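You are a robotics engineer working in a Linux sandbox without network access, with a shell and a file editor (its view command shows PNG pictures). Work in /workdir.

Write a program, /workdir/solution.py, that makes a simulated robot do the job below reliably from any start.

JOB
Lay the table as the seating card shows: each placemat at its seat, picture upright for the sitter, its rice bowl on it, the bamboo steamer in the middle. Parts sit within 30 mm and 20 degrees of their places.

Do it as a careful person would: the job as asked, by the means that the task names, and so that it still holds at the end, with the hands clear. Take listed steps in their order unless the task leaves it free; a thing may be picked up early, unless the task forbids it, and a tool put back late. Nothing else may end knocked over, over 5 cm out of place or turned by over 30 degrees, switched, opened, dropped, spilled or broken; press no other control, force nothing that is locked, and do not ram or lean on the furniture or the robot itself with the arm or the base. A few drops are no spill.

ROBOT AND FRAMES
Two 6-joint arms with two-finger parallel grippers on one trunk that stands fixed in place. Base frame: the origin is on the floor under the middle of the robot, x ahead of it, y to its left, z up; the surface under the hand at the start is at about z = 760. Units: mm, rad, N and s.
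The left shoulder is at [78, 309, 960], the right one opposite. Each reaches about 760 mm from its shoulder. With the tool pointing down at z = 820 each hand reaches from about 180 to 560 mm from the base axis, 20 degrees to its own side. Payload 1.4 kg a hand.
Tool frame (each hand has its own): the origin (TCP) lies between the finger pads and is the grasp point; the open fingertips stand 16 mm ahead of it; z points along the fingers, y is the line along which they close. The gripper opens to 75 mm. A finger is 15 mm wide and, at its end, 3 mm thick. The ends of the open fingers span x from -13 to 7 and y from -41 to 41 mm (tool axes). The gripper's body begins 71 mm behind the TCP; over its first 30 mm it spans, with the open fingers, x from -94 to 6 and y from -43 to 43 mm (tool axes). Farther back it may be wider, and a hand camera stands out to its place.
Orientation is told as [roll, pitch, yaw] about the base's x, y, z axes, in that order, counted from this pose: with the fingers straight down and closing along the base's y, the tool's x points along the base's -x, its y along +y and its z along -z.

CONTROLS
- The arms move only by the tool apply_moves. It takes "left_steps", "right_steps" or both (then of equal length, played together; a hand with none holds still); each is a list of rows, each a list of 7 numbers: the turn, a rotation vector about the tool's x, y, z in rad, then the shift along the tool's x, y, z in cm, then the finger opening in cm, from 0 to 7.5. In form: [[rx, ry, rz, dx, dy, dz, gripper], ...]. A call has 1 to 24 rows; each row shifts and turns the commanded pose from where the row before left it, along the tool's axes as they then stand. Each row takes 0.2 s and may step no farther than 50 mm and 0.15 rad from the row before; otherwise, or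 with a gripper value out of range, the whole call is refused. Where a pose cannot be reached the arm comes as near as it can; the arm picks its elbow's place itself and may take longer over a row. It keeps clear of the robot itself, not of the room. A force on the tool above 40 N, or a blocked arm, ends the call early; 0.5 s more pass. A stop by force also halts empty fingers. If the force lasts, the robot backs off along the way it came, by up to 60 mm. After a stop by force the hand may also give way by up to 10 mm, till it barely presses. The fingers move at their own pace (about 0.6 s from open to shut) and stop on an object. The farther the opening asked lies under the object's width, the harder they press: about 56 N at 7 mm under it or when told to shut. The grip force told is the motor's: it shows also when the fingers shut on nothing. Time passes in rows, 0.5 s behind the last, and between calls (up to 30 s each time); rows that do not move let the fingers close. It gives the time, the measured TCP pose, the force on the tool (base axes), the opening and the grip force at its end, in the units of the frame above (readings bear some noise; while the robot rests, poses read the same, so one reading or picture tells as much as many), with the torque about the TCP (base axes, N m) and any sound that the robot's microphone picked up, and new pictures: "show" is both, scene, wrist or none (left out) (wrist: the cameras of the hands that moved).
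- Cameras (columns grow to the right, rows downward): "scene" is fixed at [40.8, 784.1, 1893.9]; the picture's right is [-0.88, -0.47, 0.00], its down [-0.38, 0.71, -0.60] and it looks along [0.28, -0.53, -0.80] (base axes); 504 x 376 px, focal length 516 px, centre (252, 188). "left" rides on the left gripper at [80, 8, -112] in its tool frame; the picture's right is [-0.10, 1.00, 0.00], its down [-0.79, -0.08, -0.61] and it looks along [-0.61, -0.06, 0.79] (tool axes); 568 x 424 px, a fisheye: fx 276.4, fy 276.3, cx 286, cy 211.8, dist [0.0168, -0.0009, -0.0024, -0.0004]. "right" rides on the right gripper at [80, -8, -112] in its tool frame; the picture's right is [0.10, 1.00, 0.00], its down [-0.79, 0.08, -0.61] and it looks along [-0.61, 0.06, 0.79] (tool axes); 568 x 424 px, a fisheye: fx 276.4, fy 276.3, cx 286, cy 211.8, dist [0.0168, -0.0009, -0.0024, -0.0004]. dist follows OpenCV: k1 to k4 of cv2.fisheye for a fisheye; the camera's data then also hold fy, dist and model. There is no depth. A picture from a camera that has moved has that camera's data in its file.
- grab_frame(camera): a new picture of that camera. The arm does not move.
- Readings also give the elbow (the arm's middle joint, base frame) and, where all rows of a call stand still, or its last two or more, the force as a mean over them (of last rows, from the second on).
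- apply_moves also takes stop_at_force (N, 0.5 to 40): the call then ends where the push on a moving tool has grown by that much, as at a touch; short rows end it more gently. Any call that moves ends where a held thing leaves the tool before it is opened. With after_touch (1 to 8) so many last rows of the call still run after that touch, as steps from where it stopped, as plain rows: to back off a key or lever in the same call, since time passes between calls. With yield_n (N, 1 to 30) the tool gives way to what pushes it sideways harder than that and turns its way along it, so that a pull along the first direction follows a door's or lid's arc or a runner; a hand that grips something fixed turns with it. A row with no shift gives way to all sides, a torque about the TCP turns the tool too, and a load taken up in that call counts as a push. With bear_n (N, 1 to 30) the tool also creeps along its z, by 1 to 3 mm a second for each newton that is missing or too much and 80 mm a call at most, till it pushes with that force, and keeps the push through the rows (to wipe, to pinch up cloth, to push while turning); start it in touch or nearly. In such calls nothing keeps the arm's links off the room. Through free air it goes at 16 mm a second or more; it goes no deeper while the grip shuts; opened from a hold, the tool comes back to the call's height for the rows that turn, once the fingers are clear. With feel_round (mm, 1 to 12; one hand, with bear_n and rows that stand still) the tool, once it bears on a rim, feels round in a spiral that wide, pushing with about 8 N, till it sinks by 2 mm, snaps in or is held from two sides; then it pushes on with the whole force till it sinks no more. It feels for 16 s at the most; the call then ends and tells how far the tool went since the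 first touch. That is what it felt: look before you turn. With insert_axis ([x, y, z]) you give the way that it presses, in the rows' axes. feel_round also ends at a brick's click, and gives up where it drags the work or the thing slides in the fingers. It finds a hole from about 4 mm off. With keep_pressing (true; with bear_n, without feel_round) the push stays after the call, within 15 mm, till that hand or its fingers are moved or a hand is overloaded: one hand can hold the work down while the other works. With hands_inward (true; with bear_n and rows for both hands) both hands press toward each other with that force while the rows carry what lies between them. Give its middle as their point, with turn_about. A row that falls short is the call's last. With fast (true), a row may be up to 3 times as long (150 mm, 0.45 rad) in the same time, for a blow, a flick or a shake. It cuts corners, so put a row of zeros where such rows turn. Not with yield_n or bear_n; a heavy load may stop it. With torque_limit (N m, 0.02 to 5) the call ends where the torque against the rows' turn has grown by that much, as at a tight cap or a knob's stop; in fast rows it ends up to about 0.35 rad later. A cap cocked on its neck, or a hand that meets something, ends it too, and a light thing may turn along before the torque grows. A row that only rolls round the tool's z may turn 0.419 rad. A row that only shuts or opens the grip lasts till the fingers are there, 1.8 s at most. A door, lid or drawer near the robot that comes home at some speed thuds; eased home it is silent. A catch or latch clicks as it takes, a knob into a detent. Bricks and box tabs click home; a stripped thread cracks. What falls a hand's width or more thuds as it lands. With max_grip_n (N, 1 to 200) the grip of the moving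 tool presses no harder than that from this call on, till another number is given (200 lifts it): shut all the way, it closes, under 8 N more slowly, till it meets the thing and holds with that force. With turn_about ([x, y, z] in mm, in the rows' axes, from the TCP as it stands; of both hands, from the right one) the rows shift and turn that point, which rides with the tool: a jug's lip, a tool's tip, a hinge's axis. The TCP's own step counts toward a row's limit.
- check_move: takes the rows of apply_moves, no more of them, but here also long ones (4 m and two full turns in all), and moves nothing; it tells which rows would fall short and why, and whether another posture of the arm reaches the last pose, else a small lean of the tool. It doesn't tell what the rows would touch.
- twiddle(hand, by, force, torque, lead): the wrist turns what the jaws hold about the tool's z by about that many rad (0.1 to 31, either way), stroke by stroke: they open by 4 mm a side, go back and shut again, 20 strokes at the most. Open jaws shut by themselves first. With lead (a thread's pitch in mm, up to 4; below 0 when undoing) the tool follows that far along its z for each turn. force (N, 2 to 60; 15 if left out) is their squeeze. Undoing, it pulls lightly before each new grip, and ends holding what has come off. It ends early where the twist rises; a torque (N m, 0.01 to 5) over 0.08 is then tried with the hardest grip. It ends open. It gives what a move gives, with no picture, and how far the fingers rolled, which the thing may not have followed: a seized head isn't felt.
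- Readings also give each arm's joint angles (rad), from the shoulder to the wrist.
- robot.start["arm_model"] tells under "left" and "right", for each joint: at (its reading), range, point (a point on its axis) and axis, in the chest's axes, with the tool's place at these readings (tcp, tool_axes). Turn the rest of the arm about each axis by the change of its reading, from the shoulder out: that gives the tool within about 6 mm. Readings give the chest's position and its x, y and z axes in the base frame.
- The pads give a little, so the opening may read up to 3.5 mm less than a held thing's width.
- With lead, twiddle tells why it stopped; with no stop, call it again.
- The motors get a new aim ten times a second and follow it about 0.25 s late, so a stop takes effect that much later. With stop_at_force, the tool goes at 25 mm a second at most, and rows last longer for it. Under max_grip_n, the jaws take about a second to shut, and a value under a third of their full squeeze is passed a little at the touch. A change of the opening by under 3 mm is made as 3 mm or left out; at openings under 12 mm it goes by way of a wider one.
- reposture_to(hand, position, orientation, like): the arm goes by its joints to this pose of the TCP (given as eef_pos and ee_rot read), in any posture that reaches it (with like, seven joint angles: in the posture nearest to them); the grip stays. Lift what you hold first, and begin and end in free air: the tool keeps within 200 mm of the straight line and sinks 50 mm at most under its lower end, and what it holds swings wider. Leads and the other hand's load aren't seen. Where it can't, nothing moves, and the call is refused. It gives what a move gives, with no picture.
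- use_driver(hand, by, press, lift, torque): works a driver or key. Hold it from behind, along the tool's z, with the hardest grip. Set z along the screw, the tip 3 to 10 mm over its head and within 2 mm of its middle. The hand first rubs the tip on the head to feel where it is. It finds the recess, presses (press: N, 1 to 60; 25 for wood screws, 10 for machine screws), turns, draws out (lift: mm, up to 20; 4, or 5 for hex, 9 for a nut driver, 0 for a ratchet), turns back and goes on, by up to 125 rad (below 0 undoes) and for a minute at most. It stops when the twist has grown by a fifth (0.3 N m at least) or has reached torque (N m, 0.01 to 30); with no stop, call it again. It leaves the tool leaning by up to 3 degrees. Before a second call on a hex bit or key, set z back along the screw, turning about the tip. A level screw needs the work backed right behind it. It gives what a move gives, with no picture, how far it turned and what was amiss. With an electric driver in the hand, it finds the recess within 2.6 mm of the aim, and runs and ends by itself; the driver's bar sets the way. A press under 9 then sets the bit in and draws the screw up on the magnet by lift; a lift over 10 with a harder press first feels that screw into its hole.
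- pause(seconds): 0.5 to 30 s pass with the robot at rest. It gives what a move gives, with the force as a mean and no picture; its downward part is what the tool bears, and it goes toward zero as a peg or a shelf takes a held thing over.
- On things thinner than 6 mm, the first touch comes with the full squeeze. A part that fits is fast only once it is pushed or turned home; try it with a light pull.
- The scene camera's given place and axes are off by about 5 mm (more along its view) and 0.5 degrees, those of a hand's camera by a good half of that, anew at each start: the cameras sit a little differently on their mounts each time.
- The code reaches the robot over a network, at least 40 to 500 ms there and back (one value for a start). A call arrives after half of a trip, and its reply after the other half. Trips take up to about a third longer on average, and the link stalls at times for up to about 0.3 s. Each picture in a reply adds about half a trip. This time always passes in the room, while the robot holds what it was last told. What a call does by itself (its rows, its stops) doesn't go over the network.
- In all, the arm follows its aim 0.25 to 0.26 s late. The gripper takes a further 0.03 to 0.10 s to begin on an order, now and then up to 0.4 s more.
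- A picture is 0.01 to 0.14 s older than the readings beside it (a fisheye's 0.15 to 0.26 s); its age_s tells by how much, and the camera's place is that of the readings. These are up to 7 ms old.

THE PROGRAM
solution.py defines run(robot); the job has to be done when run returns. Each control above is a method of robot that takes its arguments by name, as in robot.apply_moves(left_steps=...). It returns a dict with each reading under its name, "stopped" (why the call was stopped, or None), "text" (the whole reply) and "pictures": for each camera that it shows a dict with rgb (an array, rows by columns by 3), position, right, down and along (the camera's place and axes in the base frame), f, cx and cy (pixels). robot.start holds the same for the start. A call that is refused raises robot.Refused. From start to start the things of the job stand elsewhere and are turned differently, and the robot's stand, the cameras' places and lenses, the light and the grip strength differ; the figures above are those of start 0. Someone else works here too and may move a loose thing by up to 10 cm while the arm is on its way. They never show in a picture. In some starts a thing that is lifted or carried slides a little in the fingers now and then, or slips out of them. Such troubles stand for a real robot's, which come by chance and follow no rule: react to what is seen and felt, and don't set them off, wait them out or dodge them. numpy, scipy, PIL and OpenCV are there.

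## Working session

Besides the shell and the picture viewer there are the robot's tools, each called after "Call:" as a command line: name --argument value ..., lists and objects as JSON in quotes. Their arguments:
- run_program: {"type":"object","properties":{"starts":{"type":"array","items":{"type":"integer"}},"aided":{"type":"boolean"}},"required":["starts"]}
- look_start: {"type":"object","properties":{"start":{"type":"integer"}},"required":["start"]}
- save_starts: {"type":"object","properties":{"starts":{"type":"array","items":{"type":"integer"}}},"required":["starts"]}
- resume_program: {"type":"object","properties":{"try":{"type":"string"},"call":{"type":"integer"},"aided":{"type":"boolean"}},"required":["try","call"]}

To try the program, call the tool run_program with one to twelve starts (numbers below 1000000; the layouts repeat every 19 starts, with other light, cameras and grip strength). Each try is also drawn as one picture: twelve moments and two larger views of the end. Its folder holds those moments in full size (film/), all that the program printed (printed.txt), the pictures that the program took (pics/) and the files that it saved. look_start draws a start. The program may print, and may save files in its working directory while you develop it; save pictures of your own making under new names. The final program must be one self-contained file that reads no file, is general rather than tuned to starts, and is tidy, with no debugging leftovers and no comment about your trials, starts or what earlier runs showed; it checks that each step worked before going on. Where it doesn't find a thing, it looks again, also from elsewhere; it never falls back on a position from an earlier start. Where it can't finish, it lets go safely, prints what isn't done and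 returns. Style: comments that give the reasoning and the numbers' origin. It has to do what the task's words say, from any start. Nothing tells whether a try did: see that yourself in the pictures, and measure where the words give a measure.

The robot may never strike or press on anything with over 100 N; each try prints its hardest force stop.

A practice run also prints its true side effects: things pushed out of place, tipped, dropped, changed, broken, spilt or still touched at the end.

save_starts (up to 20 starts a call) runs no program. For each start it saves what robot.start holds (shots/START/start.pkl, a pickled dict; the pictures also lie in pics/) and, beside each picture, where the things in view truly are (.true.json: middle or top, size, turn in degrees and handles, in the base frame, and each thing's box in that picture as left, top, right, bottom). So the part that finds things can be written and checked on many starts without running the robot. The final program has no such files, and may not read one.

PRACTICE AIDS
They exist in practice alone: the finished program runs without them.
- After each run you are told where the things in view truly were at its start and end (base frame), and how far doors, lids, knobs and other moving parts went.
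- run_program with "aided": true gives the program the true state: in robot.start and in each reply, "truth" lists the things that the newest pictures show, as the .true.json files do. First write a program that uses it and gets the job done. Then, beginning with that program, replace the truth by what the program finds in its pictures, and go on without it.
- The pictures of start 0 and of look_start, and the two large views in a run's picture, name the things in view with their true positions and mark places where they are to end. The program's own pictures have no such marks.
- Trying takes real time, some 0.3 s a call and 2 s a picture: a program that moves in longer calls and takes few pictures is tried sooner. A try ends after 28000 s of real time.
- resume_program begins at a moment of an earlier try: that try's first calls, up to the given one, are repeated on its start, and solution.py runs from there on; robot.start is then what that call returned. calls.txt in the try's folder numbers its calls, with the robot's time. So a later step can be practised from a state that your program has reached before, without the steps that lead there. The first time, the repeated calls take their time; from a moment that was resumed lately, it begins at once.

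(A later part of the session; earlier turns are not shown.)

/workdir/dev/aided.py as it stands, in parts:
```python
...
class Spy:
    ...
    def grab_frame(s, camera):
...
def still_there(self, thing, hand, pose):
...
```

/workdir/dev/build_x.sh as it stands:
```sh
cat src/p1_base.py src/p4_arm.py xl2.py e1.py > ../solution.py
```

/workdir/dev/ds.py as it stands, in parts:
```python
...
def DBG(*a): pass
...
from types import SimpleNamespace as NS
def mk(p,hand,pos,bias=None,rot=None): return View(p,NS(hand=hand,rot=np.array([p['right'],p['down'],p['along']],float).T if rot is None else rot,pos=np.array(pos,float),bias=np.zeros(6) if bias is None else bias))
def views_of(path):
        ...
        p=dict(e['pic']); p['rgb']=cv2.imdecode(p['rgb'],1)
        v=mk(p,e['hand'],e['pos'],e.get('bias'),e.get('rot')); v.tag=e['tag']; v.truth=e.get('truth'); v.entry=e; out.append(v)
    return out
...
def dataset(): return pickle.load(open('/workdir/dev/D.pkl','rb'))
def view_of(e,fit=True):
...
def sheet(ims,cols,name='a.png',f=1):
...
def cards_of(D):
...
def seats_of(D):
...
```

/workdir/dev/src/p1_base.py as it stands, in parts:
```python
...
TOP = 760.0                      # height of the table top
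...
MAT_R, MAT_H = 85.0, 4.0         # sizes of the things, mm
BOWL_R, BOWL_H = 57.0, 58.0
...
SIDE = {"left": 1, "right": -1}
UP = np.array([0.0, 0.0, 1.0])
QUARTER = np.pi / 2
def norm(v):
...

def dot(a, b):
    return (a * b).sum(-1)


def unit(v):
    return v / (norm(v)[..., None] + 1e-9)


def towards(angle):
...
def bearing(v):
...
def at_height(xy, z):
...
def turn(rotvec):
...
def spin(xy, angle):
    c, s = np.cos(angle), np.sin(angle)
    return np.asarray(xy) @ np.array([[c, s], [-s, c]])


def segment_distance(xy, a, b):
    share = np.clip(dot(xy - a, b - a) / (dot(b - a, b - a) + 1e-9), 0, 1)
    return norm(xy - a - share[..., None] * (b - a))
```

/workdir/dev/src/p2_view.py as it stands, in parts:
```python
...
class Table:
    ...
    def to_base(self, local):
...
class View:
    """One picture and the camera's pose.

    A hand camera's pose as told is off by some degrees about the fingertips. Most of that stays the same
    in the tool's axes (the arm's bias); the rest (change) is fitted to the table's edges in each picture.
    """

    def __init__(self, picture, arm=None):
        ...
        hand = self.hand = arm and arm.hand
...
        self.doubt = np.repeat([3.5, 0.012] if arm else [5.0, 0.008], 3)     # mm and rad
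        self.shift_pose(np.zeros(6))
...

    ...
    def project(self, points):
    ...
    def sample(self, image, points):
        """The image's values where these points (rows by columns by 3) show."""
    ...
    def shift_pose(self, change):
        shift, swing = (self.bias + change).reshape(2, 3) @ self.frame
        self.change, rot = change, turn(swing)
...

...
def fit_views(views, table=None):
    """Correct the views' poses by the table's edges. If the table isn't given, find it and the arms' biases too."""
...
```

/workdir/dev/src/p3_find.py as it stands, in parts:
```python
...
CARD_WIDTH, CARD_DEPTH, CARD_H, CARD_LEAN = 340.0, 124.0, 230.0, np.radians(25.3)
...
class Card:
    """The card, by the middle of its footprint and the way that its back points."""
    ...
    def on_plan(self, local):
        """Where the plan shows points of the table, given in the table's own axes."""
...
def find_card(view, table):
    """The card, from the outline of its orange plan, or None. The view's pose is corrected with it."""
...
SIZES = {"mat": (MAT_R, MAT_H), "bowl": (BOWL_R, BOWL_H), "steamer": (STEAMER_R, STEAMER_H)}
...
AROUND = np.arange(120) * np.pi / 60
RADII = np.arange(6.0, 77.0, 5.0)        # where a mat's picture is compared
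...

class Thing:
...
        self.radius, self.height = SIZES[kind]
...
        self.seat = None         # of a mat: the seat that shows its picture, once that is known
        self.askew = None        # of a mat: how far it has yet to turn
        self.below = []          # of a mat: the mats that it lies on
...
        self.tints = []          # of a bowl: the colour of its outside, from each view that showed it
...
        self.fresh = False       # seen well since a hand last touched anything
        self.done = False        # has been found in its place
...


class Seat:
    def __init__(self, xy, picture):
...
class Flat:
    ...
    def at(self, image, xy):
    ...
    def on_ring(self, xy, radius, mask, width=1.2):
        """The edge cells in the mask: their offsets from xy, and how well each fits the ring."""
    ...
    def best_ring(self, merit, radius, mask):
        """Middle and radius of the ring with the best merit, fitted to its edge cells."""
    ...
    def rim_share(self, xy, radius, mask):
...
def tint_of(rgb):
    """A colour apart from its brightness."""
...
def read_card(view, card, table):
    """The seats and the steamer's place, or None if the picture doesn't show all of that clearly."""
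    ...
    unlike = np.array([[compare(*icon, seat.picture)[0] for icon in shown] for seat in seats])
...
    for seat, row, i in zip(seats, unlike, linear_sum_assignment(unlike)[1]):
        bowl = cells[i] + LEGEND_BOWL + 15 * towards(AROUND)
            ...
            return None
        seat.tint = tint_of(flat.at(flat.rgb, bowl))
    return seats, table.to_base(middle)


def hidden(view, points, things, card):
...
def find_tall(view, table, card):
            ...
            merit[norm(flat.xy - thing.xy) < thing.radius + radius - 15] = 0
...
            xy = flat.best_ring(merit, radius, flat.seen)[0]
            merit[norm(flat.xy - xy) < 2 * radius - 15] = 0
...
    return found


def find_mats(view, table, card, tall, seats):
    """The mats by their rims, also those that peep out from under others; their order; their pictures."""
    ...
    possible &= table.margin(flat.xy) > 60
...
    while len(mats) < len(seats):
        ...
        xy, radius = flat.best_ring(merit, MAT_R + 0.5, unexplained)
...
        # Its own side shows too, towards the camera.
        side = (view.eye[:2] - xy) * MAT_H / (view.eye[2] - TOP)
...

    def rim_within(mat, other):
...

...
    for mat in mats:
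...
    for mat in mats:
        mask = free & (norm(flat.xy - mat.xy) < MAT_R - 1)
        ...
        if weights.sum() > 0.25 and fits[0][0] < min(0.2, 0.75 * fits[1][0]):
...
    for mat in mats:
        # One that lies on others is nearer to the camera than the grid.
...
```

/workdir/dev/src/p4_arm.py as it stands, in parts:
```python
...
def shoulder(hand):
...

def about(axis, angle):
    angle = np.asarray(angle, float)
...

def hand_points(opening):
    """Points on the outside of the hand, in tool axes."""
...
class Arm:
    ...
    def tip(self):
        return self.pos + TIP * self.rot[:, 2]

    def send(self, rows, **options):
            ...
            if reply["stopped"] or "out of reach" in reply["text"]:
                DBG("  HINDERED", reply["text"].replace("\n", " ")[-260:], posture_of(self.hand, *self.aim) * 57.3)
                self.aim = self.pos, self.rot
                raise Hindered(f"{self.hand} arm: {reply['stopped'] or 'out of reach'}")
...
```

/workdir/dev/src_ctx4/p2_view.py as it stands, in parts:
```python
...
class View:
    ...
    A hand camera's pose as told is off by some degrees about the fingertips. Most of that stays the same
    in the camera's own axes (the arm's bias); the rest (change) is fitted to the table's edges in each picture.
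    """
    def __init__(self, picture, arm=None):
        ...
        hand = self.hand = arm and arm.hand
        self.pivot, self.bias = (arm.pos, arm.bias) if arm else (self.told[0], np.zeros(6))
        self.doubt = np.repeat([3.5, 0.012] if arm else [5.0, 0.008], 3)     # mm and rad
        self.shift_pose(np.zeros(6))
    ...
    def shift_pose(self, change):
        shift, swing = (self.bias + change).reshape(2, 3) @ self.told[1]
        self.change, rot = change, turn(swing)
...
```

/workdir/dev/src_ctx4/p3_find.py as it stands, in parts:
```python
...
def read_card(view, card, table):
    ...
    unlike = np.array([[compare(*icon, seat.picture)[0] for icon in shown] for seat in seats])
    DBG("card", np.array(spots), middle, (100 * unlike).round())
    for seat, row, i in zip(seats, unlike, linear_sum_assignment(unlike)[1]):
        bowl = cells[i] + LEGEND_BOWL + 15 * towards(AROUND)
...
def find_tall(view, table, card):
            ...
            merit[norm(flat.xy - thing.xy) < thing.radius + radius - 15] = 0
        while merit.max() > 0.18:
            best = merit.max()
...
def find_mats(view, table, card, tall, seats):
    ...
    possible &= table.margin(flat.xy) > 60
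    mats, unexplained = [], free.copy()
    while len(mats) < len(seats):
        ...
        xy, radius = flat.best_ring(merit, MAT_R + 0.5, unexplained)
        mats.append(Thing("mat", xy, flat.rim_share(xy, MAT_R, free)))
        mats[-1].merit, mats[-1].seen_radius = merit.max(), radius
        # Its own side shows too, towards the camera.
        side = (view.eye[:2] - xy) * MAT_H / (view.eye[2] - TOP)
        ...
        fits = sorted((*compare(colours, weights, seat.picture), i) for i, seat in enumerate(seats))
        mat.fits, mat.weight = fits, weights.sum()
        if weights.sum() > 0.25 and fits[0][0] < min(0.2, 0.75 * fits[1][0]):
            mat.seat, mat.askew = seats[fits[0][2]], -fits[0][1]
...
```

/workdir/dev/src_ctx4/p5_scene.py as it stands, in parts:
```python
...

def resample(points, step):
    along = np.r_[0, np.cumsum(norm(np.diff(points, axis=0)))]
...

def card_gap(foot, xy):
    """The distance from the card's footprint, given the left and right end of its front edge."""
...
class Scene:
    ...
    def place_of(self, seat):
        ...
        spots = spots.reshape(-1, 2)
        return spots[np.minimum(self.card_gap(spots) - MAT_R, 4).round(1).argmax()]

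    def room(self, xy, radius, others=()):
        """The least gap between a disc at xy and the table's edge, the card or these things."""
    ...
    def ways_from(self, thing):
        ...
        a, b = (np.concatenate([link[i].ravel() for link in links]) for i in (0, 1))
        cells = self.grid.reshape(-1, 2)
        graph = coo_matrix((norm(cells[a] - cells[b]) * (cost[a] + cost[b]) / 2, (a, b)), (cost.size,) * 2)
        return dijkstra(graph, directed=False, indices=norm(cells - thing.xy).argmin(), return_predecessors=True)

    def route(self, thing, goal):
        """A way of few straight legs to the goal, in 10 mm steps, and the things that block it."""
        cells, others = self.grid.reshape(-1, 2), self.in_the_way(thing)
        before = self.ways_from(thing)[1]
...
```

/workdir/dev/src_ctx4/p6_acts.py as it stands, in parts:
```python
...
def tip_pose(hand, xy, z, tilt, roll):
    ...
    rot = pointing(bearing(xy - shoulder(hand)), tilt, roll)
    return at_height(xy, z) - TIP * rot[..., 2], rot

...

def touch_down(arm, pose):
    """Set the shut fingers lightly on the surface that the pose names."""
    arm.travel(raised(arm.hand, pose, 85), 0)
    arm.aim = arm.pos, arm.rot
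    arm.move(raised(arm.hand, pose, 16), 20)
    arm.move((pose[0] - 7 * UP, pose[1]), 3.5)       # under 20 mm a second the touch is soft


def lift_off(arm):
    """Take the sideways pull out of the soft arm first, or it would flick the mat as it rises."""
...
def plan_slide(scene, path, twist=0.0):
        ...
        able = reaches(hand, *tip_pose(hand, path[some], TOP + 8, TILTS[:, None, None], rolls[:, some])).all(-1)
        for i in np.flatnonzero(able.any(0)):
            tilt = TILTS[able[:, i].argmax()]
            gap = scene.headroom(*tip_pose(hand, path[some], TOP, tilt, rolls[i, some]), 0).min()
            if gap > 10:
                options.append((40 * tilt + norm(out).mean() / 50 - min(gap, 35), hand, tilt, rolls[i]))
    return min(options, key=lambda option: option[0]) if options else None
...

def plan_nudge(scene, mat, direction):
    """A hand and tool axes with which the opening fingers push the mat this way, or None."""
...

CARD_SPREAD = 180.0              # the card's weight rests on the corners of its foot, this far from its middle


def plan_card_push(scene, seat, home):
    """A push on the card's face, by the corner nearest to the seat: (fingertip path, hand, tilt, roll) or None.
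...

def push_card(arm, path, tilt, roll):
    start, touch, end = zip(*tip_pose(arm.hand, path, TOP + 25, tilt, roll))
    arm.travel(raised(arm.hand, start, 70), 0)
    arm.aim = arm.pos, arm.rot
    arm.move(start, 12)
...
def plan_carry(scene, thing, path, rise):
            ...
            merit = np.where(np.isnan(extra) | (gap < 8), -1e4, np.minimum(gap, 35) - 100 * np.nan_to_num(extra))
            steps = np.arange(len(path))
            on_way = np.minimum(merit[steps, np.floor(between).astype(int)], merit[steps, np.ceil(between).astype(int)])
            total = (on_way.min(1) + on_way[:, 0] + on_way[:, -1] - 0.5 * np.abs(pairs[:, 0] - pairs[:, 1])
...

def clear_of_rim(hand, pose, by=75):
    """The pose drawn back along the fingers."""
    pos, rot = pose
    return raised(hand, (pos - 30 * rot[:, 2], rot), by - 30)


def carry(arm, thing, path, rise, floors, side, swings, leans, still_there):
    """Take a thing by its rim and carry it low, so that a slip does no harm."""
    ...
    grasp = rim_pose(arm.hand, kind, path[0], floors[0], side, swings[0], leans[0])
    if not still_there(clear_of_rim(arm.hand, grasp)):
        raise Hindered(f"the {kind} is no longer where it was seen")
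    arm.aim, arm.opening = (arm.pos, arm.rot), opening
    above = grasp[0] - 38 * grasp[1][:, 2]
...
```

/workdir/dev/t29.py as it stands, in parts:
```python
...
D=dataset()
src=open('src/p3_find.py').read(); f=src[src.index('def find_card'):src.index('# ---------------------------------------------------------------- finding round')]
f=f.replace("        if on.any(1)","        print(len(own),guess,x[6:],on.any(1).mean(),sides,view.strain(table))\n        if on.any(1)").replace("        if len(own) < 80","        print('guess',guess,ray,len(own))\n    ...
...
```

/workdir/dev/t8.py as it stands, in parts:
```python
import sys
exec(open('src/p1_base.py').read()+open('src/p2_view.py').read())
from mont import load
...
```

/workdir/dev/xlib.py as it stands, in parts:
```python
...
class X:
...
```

```bash
cd /workdir/dev && cp -r src src_ctx4
python3 - <<'E'
import re
def sub(f,a,b,n=1):
    s=open(f).read(); assert s.count(a)>=1,(f,a); open(f,'w').write(s.replace(a,b) if n==0 else s.replace(a,b,n))
sub('src/p1_base.py','def unit(v):','''def dot(a, b):
    return (a * b).sum(-1)


def unit(v):''')
sub('src/p4_arm.py','''def dot(a, b):
    return (a * b).sum(-1)


''','')
sub('src/p1_base.py','''    return np.asarray(xy) @ np.array([[c, s], [-s, c]])
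''','''    return np.asarray(xy) @ np.array([[c, s], [-s, c]])


def segment_distance(xy, a, b):
    share = np.clip(dot(xy - a, b - a) / (dot(b - a, b - a) + 1e-9), 0, 1)
    return norm(xy - a - share[..., None] * (b - a))
''')
sub('src/p2_view.py',"in the camera's own axes (the arm's bias)","in the tool's axes (the arm's bias)")
sub('src/p2_view.py','''        self.pivot, self.bias = (arm.pos, arm.bias) if arm else (self.told[0], np.zeros(6))
''','''        self.pivot, self.frame, self.bias = (arm.pos, arm.rot.T, arm.bias) if arm else (*self.told, np.zeros(6))
''')
sub('src/p2_view.py','.reshape(2, 3) @ self.told[1]','.reshape(2, 3) @ self.frame')
sub('ds.py',"NS(hand=hand,pos=np.array(pos,float),","NS(hand=hand,rot=np.array([p['right'],p['down'],p['along']],float).T if rot is None else rot,pos=np.array(pos,float),")
sub('ds.py',"def mk(p,hand,pos,bias=None)","def mk(p,hand,pos,bias=None,rot=None)")
sub('ds.py',"e['pos'],e.get('bias'))","e['pos'],e.get('bias'),e.get('rot'))",0)
f='src/p3_find.py'
s=open(f).read()
a=s.index('class Thing:'); b=s.index('class Seat:')
s=s[:a]+'''class Thing:
    def __init__(self, kind, xy, view, shown):
        self.kind, self.xy = kind, xy
        self.radius, self.height = SIZES[kind]
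        # The error of its place grows with the distance, and as less of its rim is shown.
        self.doubt = 3 + max(norm(at_height(xy, TOP) - view.eye) - 420, 0) / 20 + 14 * (1 - shown)
        self.seat = None         # of a mat: the seat that shows its picture, once that is known
        self.askew = None        # of a mat: how far it has yet to turn
        self.below = []          # of a mat: the mats that it lies on
        self.waits_for = None    # of a mat: the mat that it has made way for
        self.tints = []          # of a bowl: the colour of its outside, from each view that showed it
        self.buns = np.zeros((0, 2))     # of the steamer: light spots in it, from its middle
        self.fresh = False       # seen well since a hand last touched anything
        self.done = False        # has been found in its place
        self.miss = np.zeros(2)  # how far from its aim it came to stand when it was last set in its place


'''+s[b:]
a=s.index('        while merit.max() > 0.18:'); b=s.index('def find_mats')
s=s[:a]+'''        while merit.max() > 0.2:
            xy = flat.best_ring(merit, radius, flat.seen)[0]
            merit[norm(flat.xy - xy) < 2 * radius - 15] = 0
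            thing = Thing(kind, xy, view, flat.rim_share(xy, radius, flat.seen))
            found.append(thing)
            if kind == "steamer":
                light = flat.seen & (norm(flat.xy - xy) < radius - 10) & (blue > 0.72 * green)
                thing.buns = flat.xy[cv2.erode(light.astype(np.uint8), np.ones((3, 3))) > 0] - xy
            elif norm(view.eye[:2] - xy) - radius > 0.75 * (view.eye[2] - TOP - height):
                # Seen this much from the side, the outside shows under the near rim.
                near = bearing(view.eye[:2] - xy) + np.linspace(-0.5, 0.5, 11)
                wall = at_height(xy + (radius - 5) * towards(near), TOP + height - 17)[None]
                if view.sample(view.clear, wall).all():
                    thing.tints = [tint_of(view.sample(view.rgb, wall)[0])]
    return found


'''+s[b:]
s=s.replace('''        mats.append(Thing("mat", xy, flat.rim_share(xy, MAT_R, free)))
        mats[-1].merit, mats[-1].seen_radius = merit.max(), radius
''','''        mat = Thing("mat", xy, view, flat.rim_share(xy, MAT_R, free))
        mats.append(mat)
        radii[mat] = radius
''').replace("mats, unexplained = [], free.copy()","mats, radii, unexplained = [], {}, free.copy()")
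a=s.index('    def rim_within'); b=s.index('    for mat in mats:\n        mask')
s=s[:a]+'''    def rim_within(mat, other):
        return flat.on_ring(mat.xy, radii[mat], free & (norm(flat.xy - other.xy) < radii[other] - 3))[1].sum()

    # Of two that overlap, the upper is the one whose rim shows inside the other, by some cells.
    for mat in mats:
        mat.below = [other for other in mats if other is not mat and norm(mat.xy - other.xy) < 2 * MAT_R - 4
                     and rim_within(mat, other) > rim_within(other, mat) + 4]
'''+s[b:]
s=s.replace('''        mat.fits, mat.weight = fits, weights.sum()
''','').replace('''            mat.seat, mat.askew = seats[fits[0][2]], -fits[0][1]
''','''            mat.seat, mat.askew = seats[fits[0][2]], -fits[0][1] if weights.sum() > 0.55 else None
''').replace('''    for mat in mats:
        # One that lies''','''    for mat in mats:
        # One that lies''')
s=s.replace('''    DBG("card", np.array(spots), middle, (100 * unlike).round())
''','''    DBG("card", np.array(spots).ravel(), middle, (100 * unlike).min(1))
''')
open(f,'w').write(s)
E
cat > t36.py <<'E'
exec(open('ds.py').read())
import sys
D=dataset(); cards_of(D); S=seats_of(D[:1]); 
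np.set_printoptions(precision=3)
print([(s.name,s.tint) for s in list(S.values())[0]])
ims=[]; st=[]; rows=[]
for n,e in enumerate(D):
    if e['run'][:3]!='025' or e['i']>3: continue
    v,t=view_of(e); F=find_tall(v,t,e['card'])
    for f in F:
        c=v.project(at_height(f.xy,TOP+40)).astype(int); pad=cv2.copyMakeBorder(v.rgb,70,70,70,70,0)
        crop=pad[c[1]+10:c[1]+130,c[0]+10:c[0]+130].copy()[::-1,::-1].copy()
        if f.tints:
            rows.append((e['run'][4:],int(f.xy[1]),int(f.xy[0]),f.tints[0])); cv2.putText(crop,' '.join('%d'%(100*x) for x in f.tints[0]),(2,12),0,.4,(255,255,0)); ims.append(crop)
        if f.kind=='steamer':
            im=v.rgb.copy()
            for p in v.project(at_height(f.xy+f.buns,TOP+52))[::3]: cv2.circle(im,tuple(p.astype(int)),0,(0,0,255),-1)
            pad=cv2.copyMakeBorder(im,90,90,90,90,0); st.append(cv2.resize(pad[c[1]:c[1]+180,c[0]:c[0]+180][::-1,::-1],(120,120)))
for r in sorted(rows,key=lambda r:r[:3]): print(*r)
sheet(ims[:30]+st[:10],10)
E
python3 t36.py
```

```text
[('rabbit', array([0.264, 0.451, 0.284], dtype=float32)), ('dog', array([0.195, 0.3  , 0.502], dtype=float32)), ('cat', array([0.338, 0.333, 0.328], dtype=float32)), ('pink', array([0.341, 0.333, 0.325], dtype=float32)), ('brown', array([0.341, 0.333, 0.325], dtype=float32))]
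start0 -538 363 [0.346 0.324 0.328]
start0 -247 325 [0.247 0.283 0.466]
start0 224 335 [0.393 0.318 0.286]
start0 311 559 [0.368 0.328 0.3  ]
start0 388 317 [0.363 0.412 0.218]
start12 240 508 [0.345 0.324 0.33 ]
start12 379 307 [0.318 0.422 0.251]
start16 -531 360 [0.442 0.288 0.268]
start16 346 461 [0.41  0.305 0.283]
start4 -477 339 [0.368 0.306 0.322]
start4 280 510 [0.362 0.321 0.312]
start4 416 322 [0.347 0.429 0.212]
start7 382 502 [0.383 0.314 0.3  ]
start8 -471 315 [0.419 0.298 0.276]
start8 360 501 [0.347 0.329 0.322]
```

View /workdir/dev/a.png

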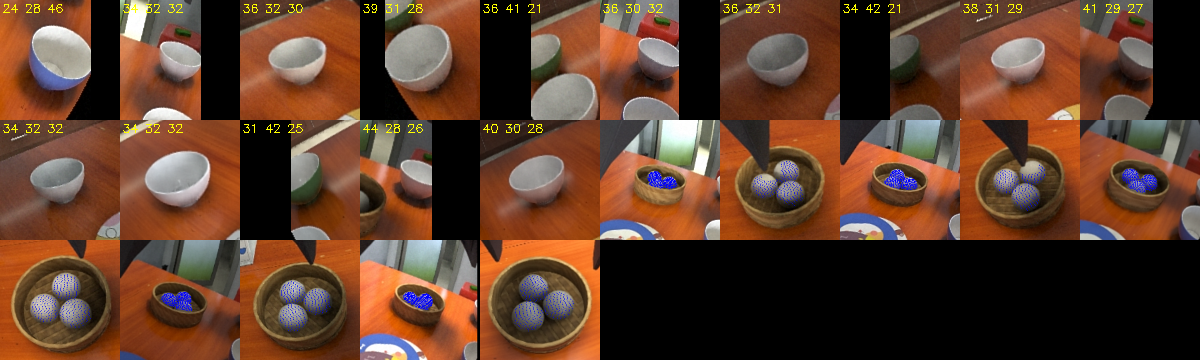

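```bash
cd /workdir/dev && python3 - <<'E'
def sub(f,a,b,n=1):
    s=open(f).read(); assert s.count(a)>=1,(f,a); open(f,'w').write(s.replace(a,b) if n==0 else s.replace(a,b,n))
def between(f,a,b,new):
    s=open(f).read(); i=s.index(a); j=s.index(b,i) if b else len(s); open(f,'w').write(s[:i]+new+s[j:])
f='src/p3_find.py'
sub(f,'''        seat.tint = tint_of(flat.at(flat.rgb, bowl))
''','''        tint = tint_of(flat.at(flat.rgb, bowl))
        alike = [other.tint for other in seats if other.tint is not None and norm(other.tint - tint) < 0.05]
        seat.tint = alike[0] if alike else tint
''')
sub(f,'''        self.waits_for = None ''','''        self.bite = 0.0          # of a mat: how much nearer to its rim than usual it is pressed to peel it
        self.waits_for = None ''')
f='src/p4_arm.py'
sub(f,'''def hand_points(''','''def tip_offset(rot):
    """From the TCP to where the shut fingertips bear: the lower corner of their end, which spans x from -13 to 7."""
    return TIP * rot[..., 2] - (3 + 10 * np.tanh(rot[..., 2, :1] / 0.07)) * rot[..., 0]


def hand_points(''')
sub(f,"return self.pos + TIP * self.rot[:, 2]","return self.pos + self.rot @ (tip_offset(self.aim[1]) @ self.aim[1])")
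sub(f,'''DBG("  HINDERED", reply["text"].replace("\\n", " ")[-260:], posture_of(self.hand, *self.aim) * 57.3)''','''DBG("  HINDERED", [line for line in reply["text"].split("\\n") if not line.startswith(("left_", "right_", "chest"))], self.pos, self.aim[0], posture_of(self.hand, *self.aim) * 57.3)''')

f='src/p5_scene.py'
between(f,'def segment_distance','def resample','''GOOD = 9.0                       # with less doubt than this a thing counts as seen well


''')
between(f,'def card_gap(foot','    def room(','''def pair_up(found, known):
    """Which known thing each found one is: by a mat's picture where that was read, else by nearness."""
    def unlike(seen, thing):
        if seen.seat and thing.seat:
            return 45 * (seen.seat is not thing.seat)
        covered = [any(one in other.below for other in others) for one, others in ((seen, found), (thing, known))]
        return min(norm(seen.xy - thing.xy) + 15 * (covered[0] != covered[1]) + 45 * (seen.kind != thing.kind), 45)

    cost = np.reshape([unlike(seen, thing) for seen in found for thing in known], (len(found), len(known)))
    return {found[i]: known[j] for i, j in zip(*linear_sum_assignment(cost)) if cost[i, j] < 45}


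class Scene:
    """Where things stand, and where there is room."""

    def __init__(self, table, card, seats, middle):
        self.table, self.card, self.seats, self.middle = table, card, seats, middle
        self.card_home = card.xy
        self.things = []
        axes = [np.arange(-half + 50, half - 49, 10.0) for half in table.size / 2]
        self.grid = table.to_base(np.stack(np.meshgrid(*axes, indexing="ij"), -1))
        self.cells = self.grid.reshape(-1, 2)

    def all(self, *kinds, but=()):
        return [t for t in self.things if t.kind in kinds and t not in but]

    def tall(self, but=()):
        return self.all("bowl", "steamer", but=but)

    def above(self, mat):
        return [other for other in self.things if mat in other.below]

    def missing(self, kind):
        return (1 if kind == "steamer" else len(self.seats)) - len(self.all(kind))

    def should_show(self, thing, view):
        """Whether enough of a thing's rim lies in plain view that it can't have been overlooked."""
        rim = at_height(thing.xy + thing.radius * towards(AROUND), TOP + thing.height)[None]
        shown = (view.sample(view.clear, rim) > 0) & (norm(rim - view.eye) < 560)
        shown &= ~hidden(view, rim, self.tall([thing]), self.card)
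        for upper in self.above(thing):
            shown &= norm(rim[..., :2] - upper.xy) > MAT_R + 12
        return shown.mean() > (0.4 if self.above(thing) else 0.75)

    def merge(self, found, known, view):
        """Take what a view showed into the map. Gives the map's thing for each found one that was taken."""
        same = pair_up(found, known)
        for seen, thing in same.items():
            better = seen.doubt < thing.doubt + 2.5 or norm(seen.xy - thing.xy) > 2 * seen.doubt + 6
            if better:
                thing.xy, thing.doubt, thing.buns = seen.xy, seen.doubt, seen.buns
            if seen.askew is not None and (better or thing.askew is None):
                thing.askew = seen.askew
            thing.seat, thing.tints = seen.seat or thing.seat, thing.tints + seen.tints
        gone = [thing for thing in known if thing not in same.values() and self.should_show(thing, view)]
        self.things = [thing for thing in self.things if thing not in gone]
        for seen in found:
            if seen in same:
                continue
            # A sure find ousts the most doubtful thing of its kind, if there is one too many.
            sure = seen.seat if seen.kind == "mat" else seen.doubt < GOOD + 3
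            rivals = [t for t in self.all(seen.kind) if not t.seat and (seen.seat or t not in same.values())]
            if sure and rivals and not self.missing(seen.kind):
                self.things.remove(min(rivals, key=lambda t: norm(t.xy - seen.xy) - 20 * t.doubt))
            likely = seen.kind != "mat" or seen.doubt < GOOD or any(up.seat and seen in up.below for up in found)
            if self.missing(seen.kind) and (sure or likely):
                self.things.append(seen)
                same[seen] = seen
        for seen, thing in same.items():
            thing.fresh |= seen.doubt < GOOD and not (thing.kind == "mat" and (seen.below or self.missing("mat")))
        return same

    def note(self, view):
        """Bring the map up to date with a view."""
        self.merge(find_tall(view, self.table, self.card), self.tall(), view)
        mats = find_mats(view, self.table, self.card, self.tall(), self.seats)
        same = self.merge(mats, self.all("mat"), view)
        for upper, lower in [(same[a], same[b]) for a in same for b in a.below if b in same]:
            lower.below = [other for other in lower.below if other is not upper]
            upper.below = [other for other in upper.below if other is not lower] + [lower]
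        for mat in self.all("mat"):
            mat.below = [low for low in mat.below if low in self.things and norm(low.xy - mat.xy) < 2 * MAT_R - 4]

    def place_of(self, seat):
        """Where a seat's mat is to lie: up to 16 mm off the seat if the card stands that near."""
        spots = seat.xy + np.arange(0, 17, 2.0)[:, None, None] * towards(np.arange(0, 6.28, 0.2))
        spots = spots.reshape(-1, 2)
        return spots[np.minimum(self.card.gap(spots) - MAT_R, 4).round(1).argmax()]

''')
sub(f,'self.card_gap(','self.card.gap(',0)
sub(f,'''        cells = self.grid.reshape(-1, 2)
        graph = coo_matrix((norm(cells[a] - cells[b]) * (cost[a] + cost[b]) / 2, (a, b)), (cost.size,) * 2)
        return dijkstra(graph, directed=False, indices=norm(cells - thing.xy).argmin(), return_predecessors=True)''','''        graph = coo_matrix((norm(self.cells[a] - self.cells[b]) * (cost[a] + cost[b]) / 2, (a, b)), (cost.size,) * 2)
        return dijkstra(graph, directed=False, indices=norm(self.cells - thing.xy).argmin(), return_predecessors=True)''')
sub(f,"cells, others = self.grid.reshape(-1, 2), self.in_the_way(thing)","cells, others = self.cells, self.in_the_way(thing)")

f='src/p6_acts.py'
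sub(f,"return at_height(xy, z) - TIP * rot[..., 2], rot","return at_height(xy, z) - tip_offset(rot), rot")
between(f,'def touch_down','def lift_off','''def touch_down(arm, pose):
    """From above, set the shut fingers lightly on the surface that the pose names."""
    arm.grip(0)
    arm.aim = arm.pos, arm.rot
    arm.move(raised(arm.hand, pose, 16), 20)
    arm.move((pose[0] - 7 * UP, pose[1]), 3.5)       # under 20 mm a second the touch is soft


''')
sub(f,'''        for i in np.flatnonzero(able.any(0)):
            tilt = TILTS[able[:, i].argmax()]
''','''        # If the fingers' end lies level, there is no telling which of its corners bears.
        level = np.exp(-(np.sin(TILTS)[:, None] * np.cos(rolls[:, 0]) / 0.12) ** 2)
        cost = np.where(able, 40 * TILTS[:, None] + 20 * level, np.inf)
        for i in np.flatnonzero(able.any(0)):
            tilt = TILTS[cost[:, i].argmin()]
''')
sub(f,"options.append((40 * tilt + norm(out)","options.append((cost[:, i].min() + norm(out)")
between(f,'def plan_nudge','CARD_SPREAD =','''def peeling_strokes(mat):
    """Strokes that may pull a mat off those below: (overhang, path of the fingertips, path of its middle).

    Pressed over a lower mat it would take that along, so the fingers press where it overhangs. Near the rim
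    they must pull at a slant not to slip off, and they creep outward by a ninth of the mat's way.
    """
    def apart(xy):
        return np.min([norm(xy - lower.xy) for lower in mat.below], 0)

    sides = np.arange(0, 2 * np.pi, np.pi / 12)
    inward = mat.xy + np.arange(MAT_R, 0, -1.0)[:, None, None] * towards(sides)
    overhangs = (np.cumsum(apart(inward) < MAT_R, 0) == 0).sum(0)
    for side, overhang in zip(sides, overhangs):
        press = MAT_R - np.clip(0.4 * overhang, 4.5, 25)
        for slant in (-1.0, -0.55, 0.0, 0.55, 1.0):
            if overhang < min(0.75 * overhangs.max(), 45) or abs(slant) < (press - 66) / 16:
                continue
            fingers = mat.xy + press * towards(side) + np.arange(0, 300, 10.0)[:, None] * towards(side + slant)
            middles, lever = [mat.xy], press
            for finger in fingers[1:]:
                lever += 0.11 * (norm(finger - middles[-1]) - lever)
                middles.append(finger - lever * unit(finger - middles[-1]))
                if len(middles) > 4 and (lever > MAT_R + 2 or apart(middles[-1]) > 2 * MAT_R + 18):
                    break
            yield overhang, fingers[:len(middles)] + mat.bite * towards(side), np.array(middles)


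''')
between(f,'def plan_card_push','def push_card','''def pushed(card, spot, push):
    """The card after a push: it both yields and turns, in the ratio that the spread of its footing sets."""
    lever = spot - card.xy
    shift = (CARD_SPREAD ** 2 * push + lever * (lever @ push)) / (CARD_SPREAD ** 2 + lever @ lever)
    return Card(card.xy + shift, card.yaw + spin(lever, QUARTER) @ shift / CARD_SPREAD ** 2)


def plan_card_push(scene, seat):
    """A push on the card's face, by the corner nearest to the seat: (fingertip path, hand, tilt) or None.

    Take the least push that frees the seat and keeps the card well within 50 mm of where it first stood.
    """
    card = scene.card
    spot = card.foot + np.sign((seat.xy - card.xy) @ card.left) * (CARD_WIDTH / 2 - 22) * card.left + 9 * card.back
    trials = []
    for slant in np.linspace(-0.55, 0.55, 7):
        for length in range(8, 100, 4):
            after = pushed(card, spot, length * towards(card.yaw + slant))
            gap, strayed = after.gap(seat.xy) - MAT_R, norm(after.xy - scene.card_home)
            if strayed < 40:
                trials.append((4 * max(-gap - 3, 0) + strayed, gap, length, slant))
    if not trials or min(trials)[1] < card.gap(seat.xy) - MAT_R + 4:
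        return None
    _, _, length, slant = min(trials)
    length = length if length < 35 else 0.7 * length       # most of the way, then look again
    path = np.array([spot - 30 * card.back, spot, spot + length * towards(card.yaw + slant)])
    hand = nearer_hand(spot)
    for tilt in np.arange(0.7, 1.15, 0.1):
        pose = tip_pose(hand, path, TOP + 25, tilt, QUARTER)
        if reaches(hand, *pose).all() and scene.headroom(*pose, 0, card=False).min() > 8:
            return path, hand, tilt
    return None


''')
sub(f,'''def push_card(arm, path, tilt, roll):
    start, touch, end = zip(*tip_pose(arm.hand, path, TOP + 25, tilt, roll))
    arm.travel(raised(arm.hand, start, 70), 0)
''','''def push_card(arm, start, touch, end):
    arm.grip(0)
''')
sub(f,"def carry(arm, thing, path, rise, floors, side, swings, leans, still_there):","def carry(arm, thing, path, rise, floors, side, swings, leans):")
sub(f,'''    if not still_there(clear_of_rim(arm.hand, grasp)):
        raise Hindered(f"the {kind} is no longer where it was seen")
''','')
sub(f,'''def clear_of_rim(hand, pose, by=75):
    """The pose drawn back along the fingers."""
    pos, rot = pose
    return raised(hand, (pos - 30 * rot[:, 2], rot), by - 30)''','''def clear_of_rim(hand, pose):
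    """A grasp drawn back along the fingers, and lifted."""
    pos, rot = pose
    return raised(hand, (pos - 30 * rot[:, 2], rot), 45)''')
sub(f,'''            steps = np.arange(len(path))
''','''            if len(thing.buns):
                inner_finger = (pose[0][0, :, :2] - thing.xy) * 0.8
                merit[0] += np.minimum(norm(inner_finger[:, None] - thing.buns).min(1) - 30, 0)
            steps = np.arange(len(path))
''')
sub('src/p4_arm.py','''def about(axis''','''def nearer_hand(xy):
    return "left" if xy[1] > 0 else "right"


def shoulder_distances(xy):
    return np.array([norm(xy - shoulder(hand)) for hand in SIDE])


def about(axis''')
E
cat > src/p7_look.py <<'E'
# ---------------------------------------------------------------- looking

CAMERA = np.array([80.0, 0.0, -112.0])     # the camera's place in tool axes
FREE_VIEW = 0.22                           # the fingers leave the view free around this angle off their axis


def look_pose(arm, xy, height=330.0, roll=0.0):
    """A pose from which the camera sees xy clear of the fingers, from as nearly overhead as the arm reaches."""
    out = xy - shoulder(arm.hand)
    azimuth = np.clip(bearing(out), -1.2, 1.2)
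    spot = at_height(shoulder(arm.hand) + max(norm(out), 260) * towards(azimuth), TOP)
    rot = pointing(azimuth, np.arange(0.03, 1.0, 0.03), roll)
    sight = rot @ [-np.sin(FREE_VIEW), 0, np.cos(FREE_VIEW)]
    pos, rot = spot + sight * height / sight[:, 2:] - rot @ CAMERA, rot @ turn(-arm.bias[3:])
    best = reaches(arm.hand, pos, rot).argmax()
    return pos[best], rot[best]


def card_pose(arm, card, distance):
    """A pose from which the camera sees the card's plan and legend, over whatever stands before it."""
    face = card.on_plan(np.array([-105.0, -45.0]))
    azimuth, dip = bearing(face[:2] - shoulder(arm.hand)), 0.45
    rot = pointing(azimuth, QUARTER - dip - FREE_VIEW, 0.0)
    pos = face - np.arange(distance, 700, 10)[:, None] * at_height(np.cos(dip) * towards(azimuth), -np.sin(dip))
    pos, rot = pos - rot @ CAMERA, rot @ turn(-arm.bias[3:])
    return pos[reaches(arm.hand, pos, rot).argmax()], rot


class Observer:
    """Moves the hand cameras about and keeps the map."""

    def __init__(self, robot):
        self.robot = robot
        self.arms = {hand: Arm(robot, hand) for hand in SIDE}
        self.busy = set(SIDE)        # hands that are not at rest
        self.scene = None
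        self.card_view = None        # the hand and pose from which the card was read

    def rest(self, hands):
        for arm in (self.arms[hand] for hand in sorted(hands)):
            arm.travel(look_pose(arm, shoulder(arm.hand) + 330 * towards(0.3 * SIDE[arm.hand])), 75)
        self.busy = self.busy - hands

    def picture(self, hand, pose):
        """Get the other arm out of the way, go to the pose with open fingers and take a picture."""
        self.rest(self.busy - {hand})
        self.busy = {hand}
        self.arms[hand].travel(pose, 75)
        return View(self.robot.grab_frame(camera=hand)["pictures"][hand], self.arms[hand])

    def look_from(self, hand, pose):
        view = self.picture(hand, pose)
        fit_views([view], self.scene.table)
        self.arms[hand].bias = view.bias + 0.2 * view.change
        self.scene.note(view)

    def hand_for(self, xy):
        return min(SIDE, key=lambda hand: norm(xy - shoulder(hand)) - 100 * (hand in self.busy))

    def look(self, xy, hand=None):
        hand = hand or self.hand_for(xy)
        self.look_from(hand, look_pose(self.arms[hand], xy))

    def look_closely(self, mat, hand, first_roll=QUARTER):
        """Rolled a quarter turn the camera gets farther out, where it sees the least sliver of a lower mat."""
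        for thing in [mat] + mat.below:
            thing.doubt = GOOD + 3
        poses = [look_pose(self.arms[hand], mat.xy, 270, roll) for roll in (first_roll, -first_roll)]
        poses = [pose for pose in poses if reaches(hand, *pose) and self.scene.headroom(*pose, 75) > 30]
        self.look_from(hand, poses[0] if poses else look_pose(self.arms[hand], mat.xy))

    def inspect(self, thing, hand=None):
        if thing.kind == "mat" and (thing.below or self.scene.missing("mat")):
            self.look_closely(thing, hand or self.hand_for(thing.xy))
        else:
            self.look(thing.xy, hand)
        thing.fresh = True

    def search(self, enough):
        """Look over the whole table, at the bowls from the side and closely at the mats, till enough is known."""
        scene = self.scene
        aside = [bowl.xy - (0, 320 * SIDE[nearer_hand(bowl.xy)]) for bowl in scene.all("bowl") if not bowl.tints]
        sweep = [scene.table.to_base(np.array([x, side * y]))
                 for side in (1, -1) for x, y in ((-220, 130), (-200, 450), (130, 450), (100, 130))]
        for xy in aside * (not scene.missing("bowl")) + sweep:
            if not enough():
                self.look(xy)
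        for roll in (-QUARTER, QUARTER):
            for mat in scene.all("mat"):
                if not enough() and not scene.above(mat):
                    self.look_closely(mat, nearer_hand(mat.xy * (1, roll if abs(mat.xy[1]) < 100 else 1)), roll)

    def survey_table(self):
        """Fit the table, and how each camera is off, to views that show its ends and its far edge."""
        pictures = self.robot.start["pictures"]
        views = [View(pictures["scene"])] + [View(pictures[hand], arm) for hand, arm in self.arms.items()]
        for spots in (((480, 430), (640, 0)), ((650, 450), (350, 500), (700, 150))):
            views += [self.picture(hand, look_pose(arm, np.array([x, y * SIDE[hand]])))
                      for hand, arm in self.arms.items() for x, y in spots]
            table = fit_views(views)
            DBG("table", table.middle, np.degrees(table.yaw), table.size, [list(v.edges) for v in views])
            if len({edge for view in views for edge in view.edges}) >= 3 and sum(bool(v.edges) for v in views) >= 5:
                for view in views[1:]:
                    self.arms[view.hand].bias = view.bias
                return table, views[1:]
        raise Hindered("the table's edges were not found")

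    def survey(self):
        """Find the table, read the card and make the first map."""
        table, views = self.survey_table()
        glimpsed = next(filter(None, (find_card(view, table) for view in views[::-1])), None)
        along_far_edge = [Card(table.to_base(np.array([250, y])), table.yaw) for y in (0, 350, -350)]
        for card in [glimpsed] * bool(glimpsed) + along_far_edge:
            for distance in (400, 330, 470):
                for hand in sorted(SIDE, key=lambda hand: hand != nearer_hand(card.xy)):
                    self.card_view = hand, card_pose(self.arms[hand], card, distance)
                    view = self.picture(*self.card_view)
                    fit_views([view], table)
                    found = find_card(view, table)
                    plan = found and read_card(view, found, table)
                    DBG("card view", hand, distance, list(view.edges), found and (found.xy, np.degrees(found.yaw)), bool(plan))
                    if plan:
                        self.scene = Scene(table, found, *plan)
                        for earlier in views:
                            self.scene.note(earlier)
                        return
                    card = found or card
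        raise Hindered("the card could not be read")

    def follow_card(self, expected):
        """Measure the card as it was first measured, so that the errors cancel."""
        view = self.picture(*self.card_view)
        fit_views([view], self.scene.table)
        found = find_card(view, self.scene.table)
        DBG("  card", found and (found.xy, np.degrees(found.yaw)), "expected", expected.xy, np.degrees(expected.yaw))
        self.scene.card = found or expected
        return bool(found)

    def last_look(self, hand, pose, thing):
        """From just above: how far from its place on the map the hand finds a thing; None if anything was moved."""
        scene = self.scene
        view = self.picture(hand, pose)
        near = [seen for seen in find_tall(view, scene.table, scene.card) if norm(seen.xy - pose[0][:2]) < 280]
        same = pair_up(near, scene.tall())
        offsets = {known: seen.xy - known.xy for seen, known in same.items()}
        DBG("  hover", [(seen.kind, seen.xy, round(seen.doubt)) for seen in near], offsets.get(thing))
        if any(seen.doubt < GOOD and (seen not in same or norm(offsets[same[seen]]) > 25) for seen in near):
            return None
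        if thing and thing.kind == "mat":
            points = at_height(thing.xy + RADII[:-2, None, None] * towards(AROUND), TOP + MAT_H)
            bare = (view.sample(view.wood, points) > 0.8)[view.sample(view.clear, points) > 0]
            DBG("  bare", bare.size, bare.sum())
            return None if bare.sum() > 60 + 0.2 * bare.size else np.zeros(2)
        return offsets.get(thing) if thing else np.zeros(2)


E
cat > src/p8_job.py <<'E'
# ---------------------------------------------------------------- choosing the next step

# The task allows 30 mm and 20 degrees. Aim well inside that, and don't redo what has once passed
# unless it is later seen to be near the limit.
NEAR, STILL_NEAR = 13.0, 21.0
STRAIGHT, STILL_STRAIGHT = np.radians(11), np.radians(15)


class Step:
    """One action: the hand goes above the thing, act(arm, offset) does the work, and the thing should be at end."""

    def __init__(self, label, thing, hand, above, act, end):
        self.label, self.thing, self.hand, self.above, self.act, self.end = label, thing, hand, above, act, end
        self.turned = 0.0        # how far a mat should turn
        self.makes_way_for = None


class Planner:
    def __init__(self, scene):
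        self.scene = scene
        self.card_pushes = 4     # that may still be made

    def laid(self, mat):
        if mat.askew is None or mat.below or self.scene.above(mat):
            return False
        near, straight = (STILL_NEAR, STILL_STRAIGHT) if mat.done else (NEAR, STRAIGHT)
        passed = (norm(mat.xy - self.scene.place_of(mat.seat)) < near and abs(mat.askew) < straight
                  and norm(mat.xy - mat.seat.xy) < (near + 29) / 2)
        mat.done |= passed
        return passed

    def stands_at(self, thing, xy):
        passed = norm(thing.xy - xy) < (STILL_NEAR if thing.done else NEAR)
        thing.done |= passed and thing.doubt < GOOD
        return passed

    def open_seats(self):
        laid = [mat.seat for mat in self.scene.all("mat") if self.laid(mat)]
        return [seat for seat in self.scene.seats if seat not in laid]

    def open_places(self):
        """The tall things that aren't in their places yet, and these places.

        A seat gets a bowl of its colour; among like bowls, the ways are kept short. Far places come first,
        so that nothing is carried past what already stands, and the steamer comes last.
        """
        scene = self.scene
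        bowls, mats = scene.all("bowl"), [mat for mat in scene.all("mat") if mat.done]
        spots = [np.mean([seat.xy] + [mat.xy for mat in mats if mat.seat is seat], 0) for seat in scene.seats]
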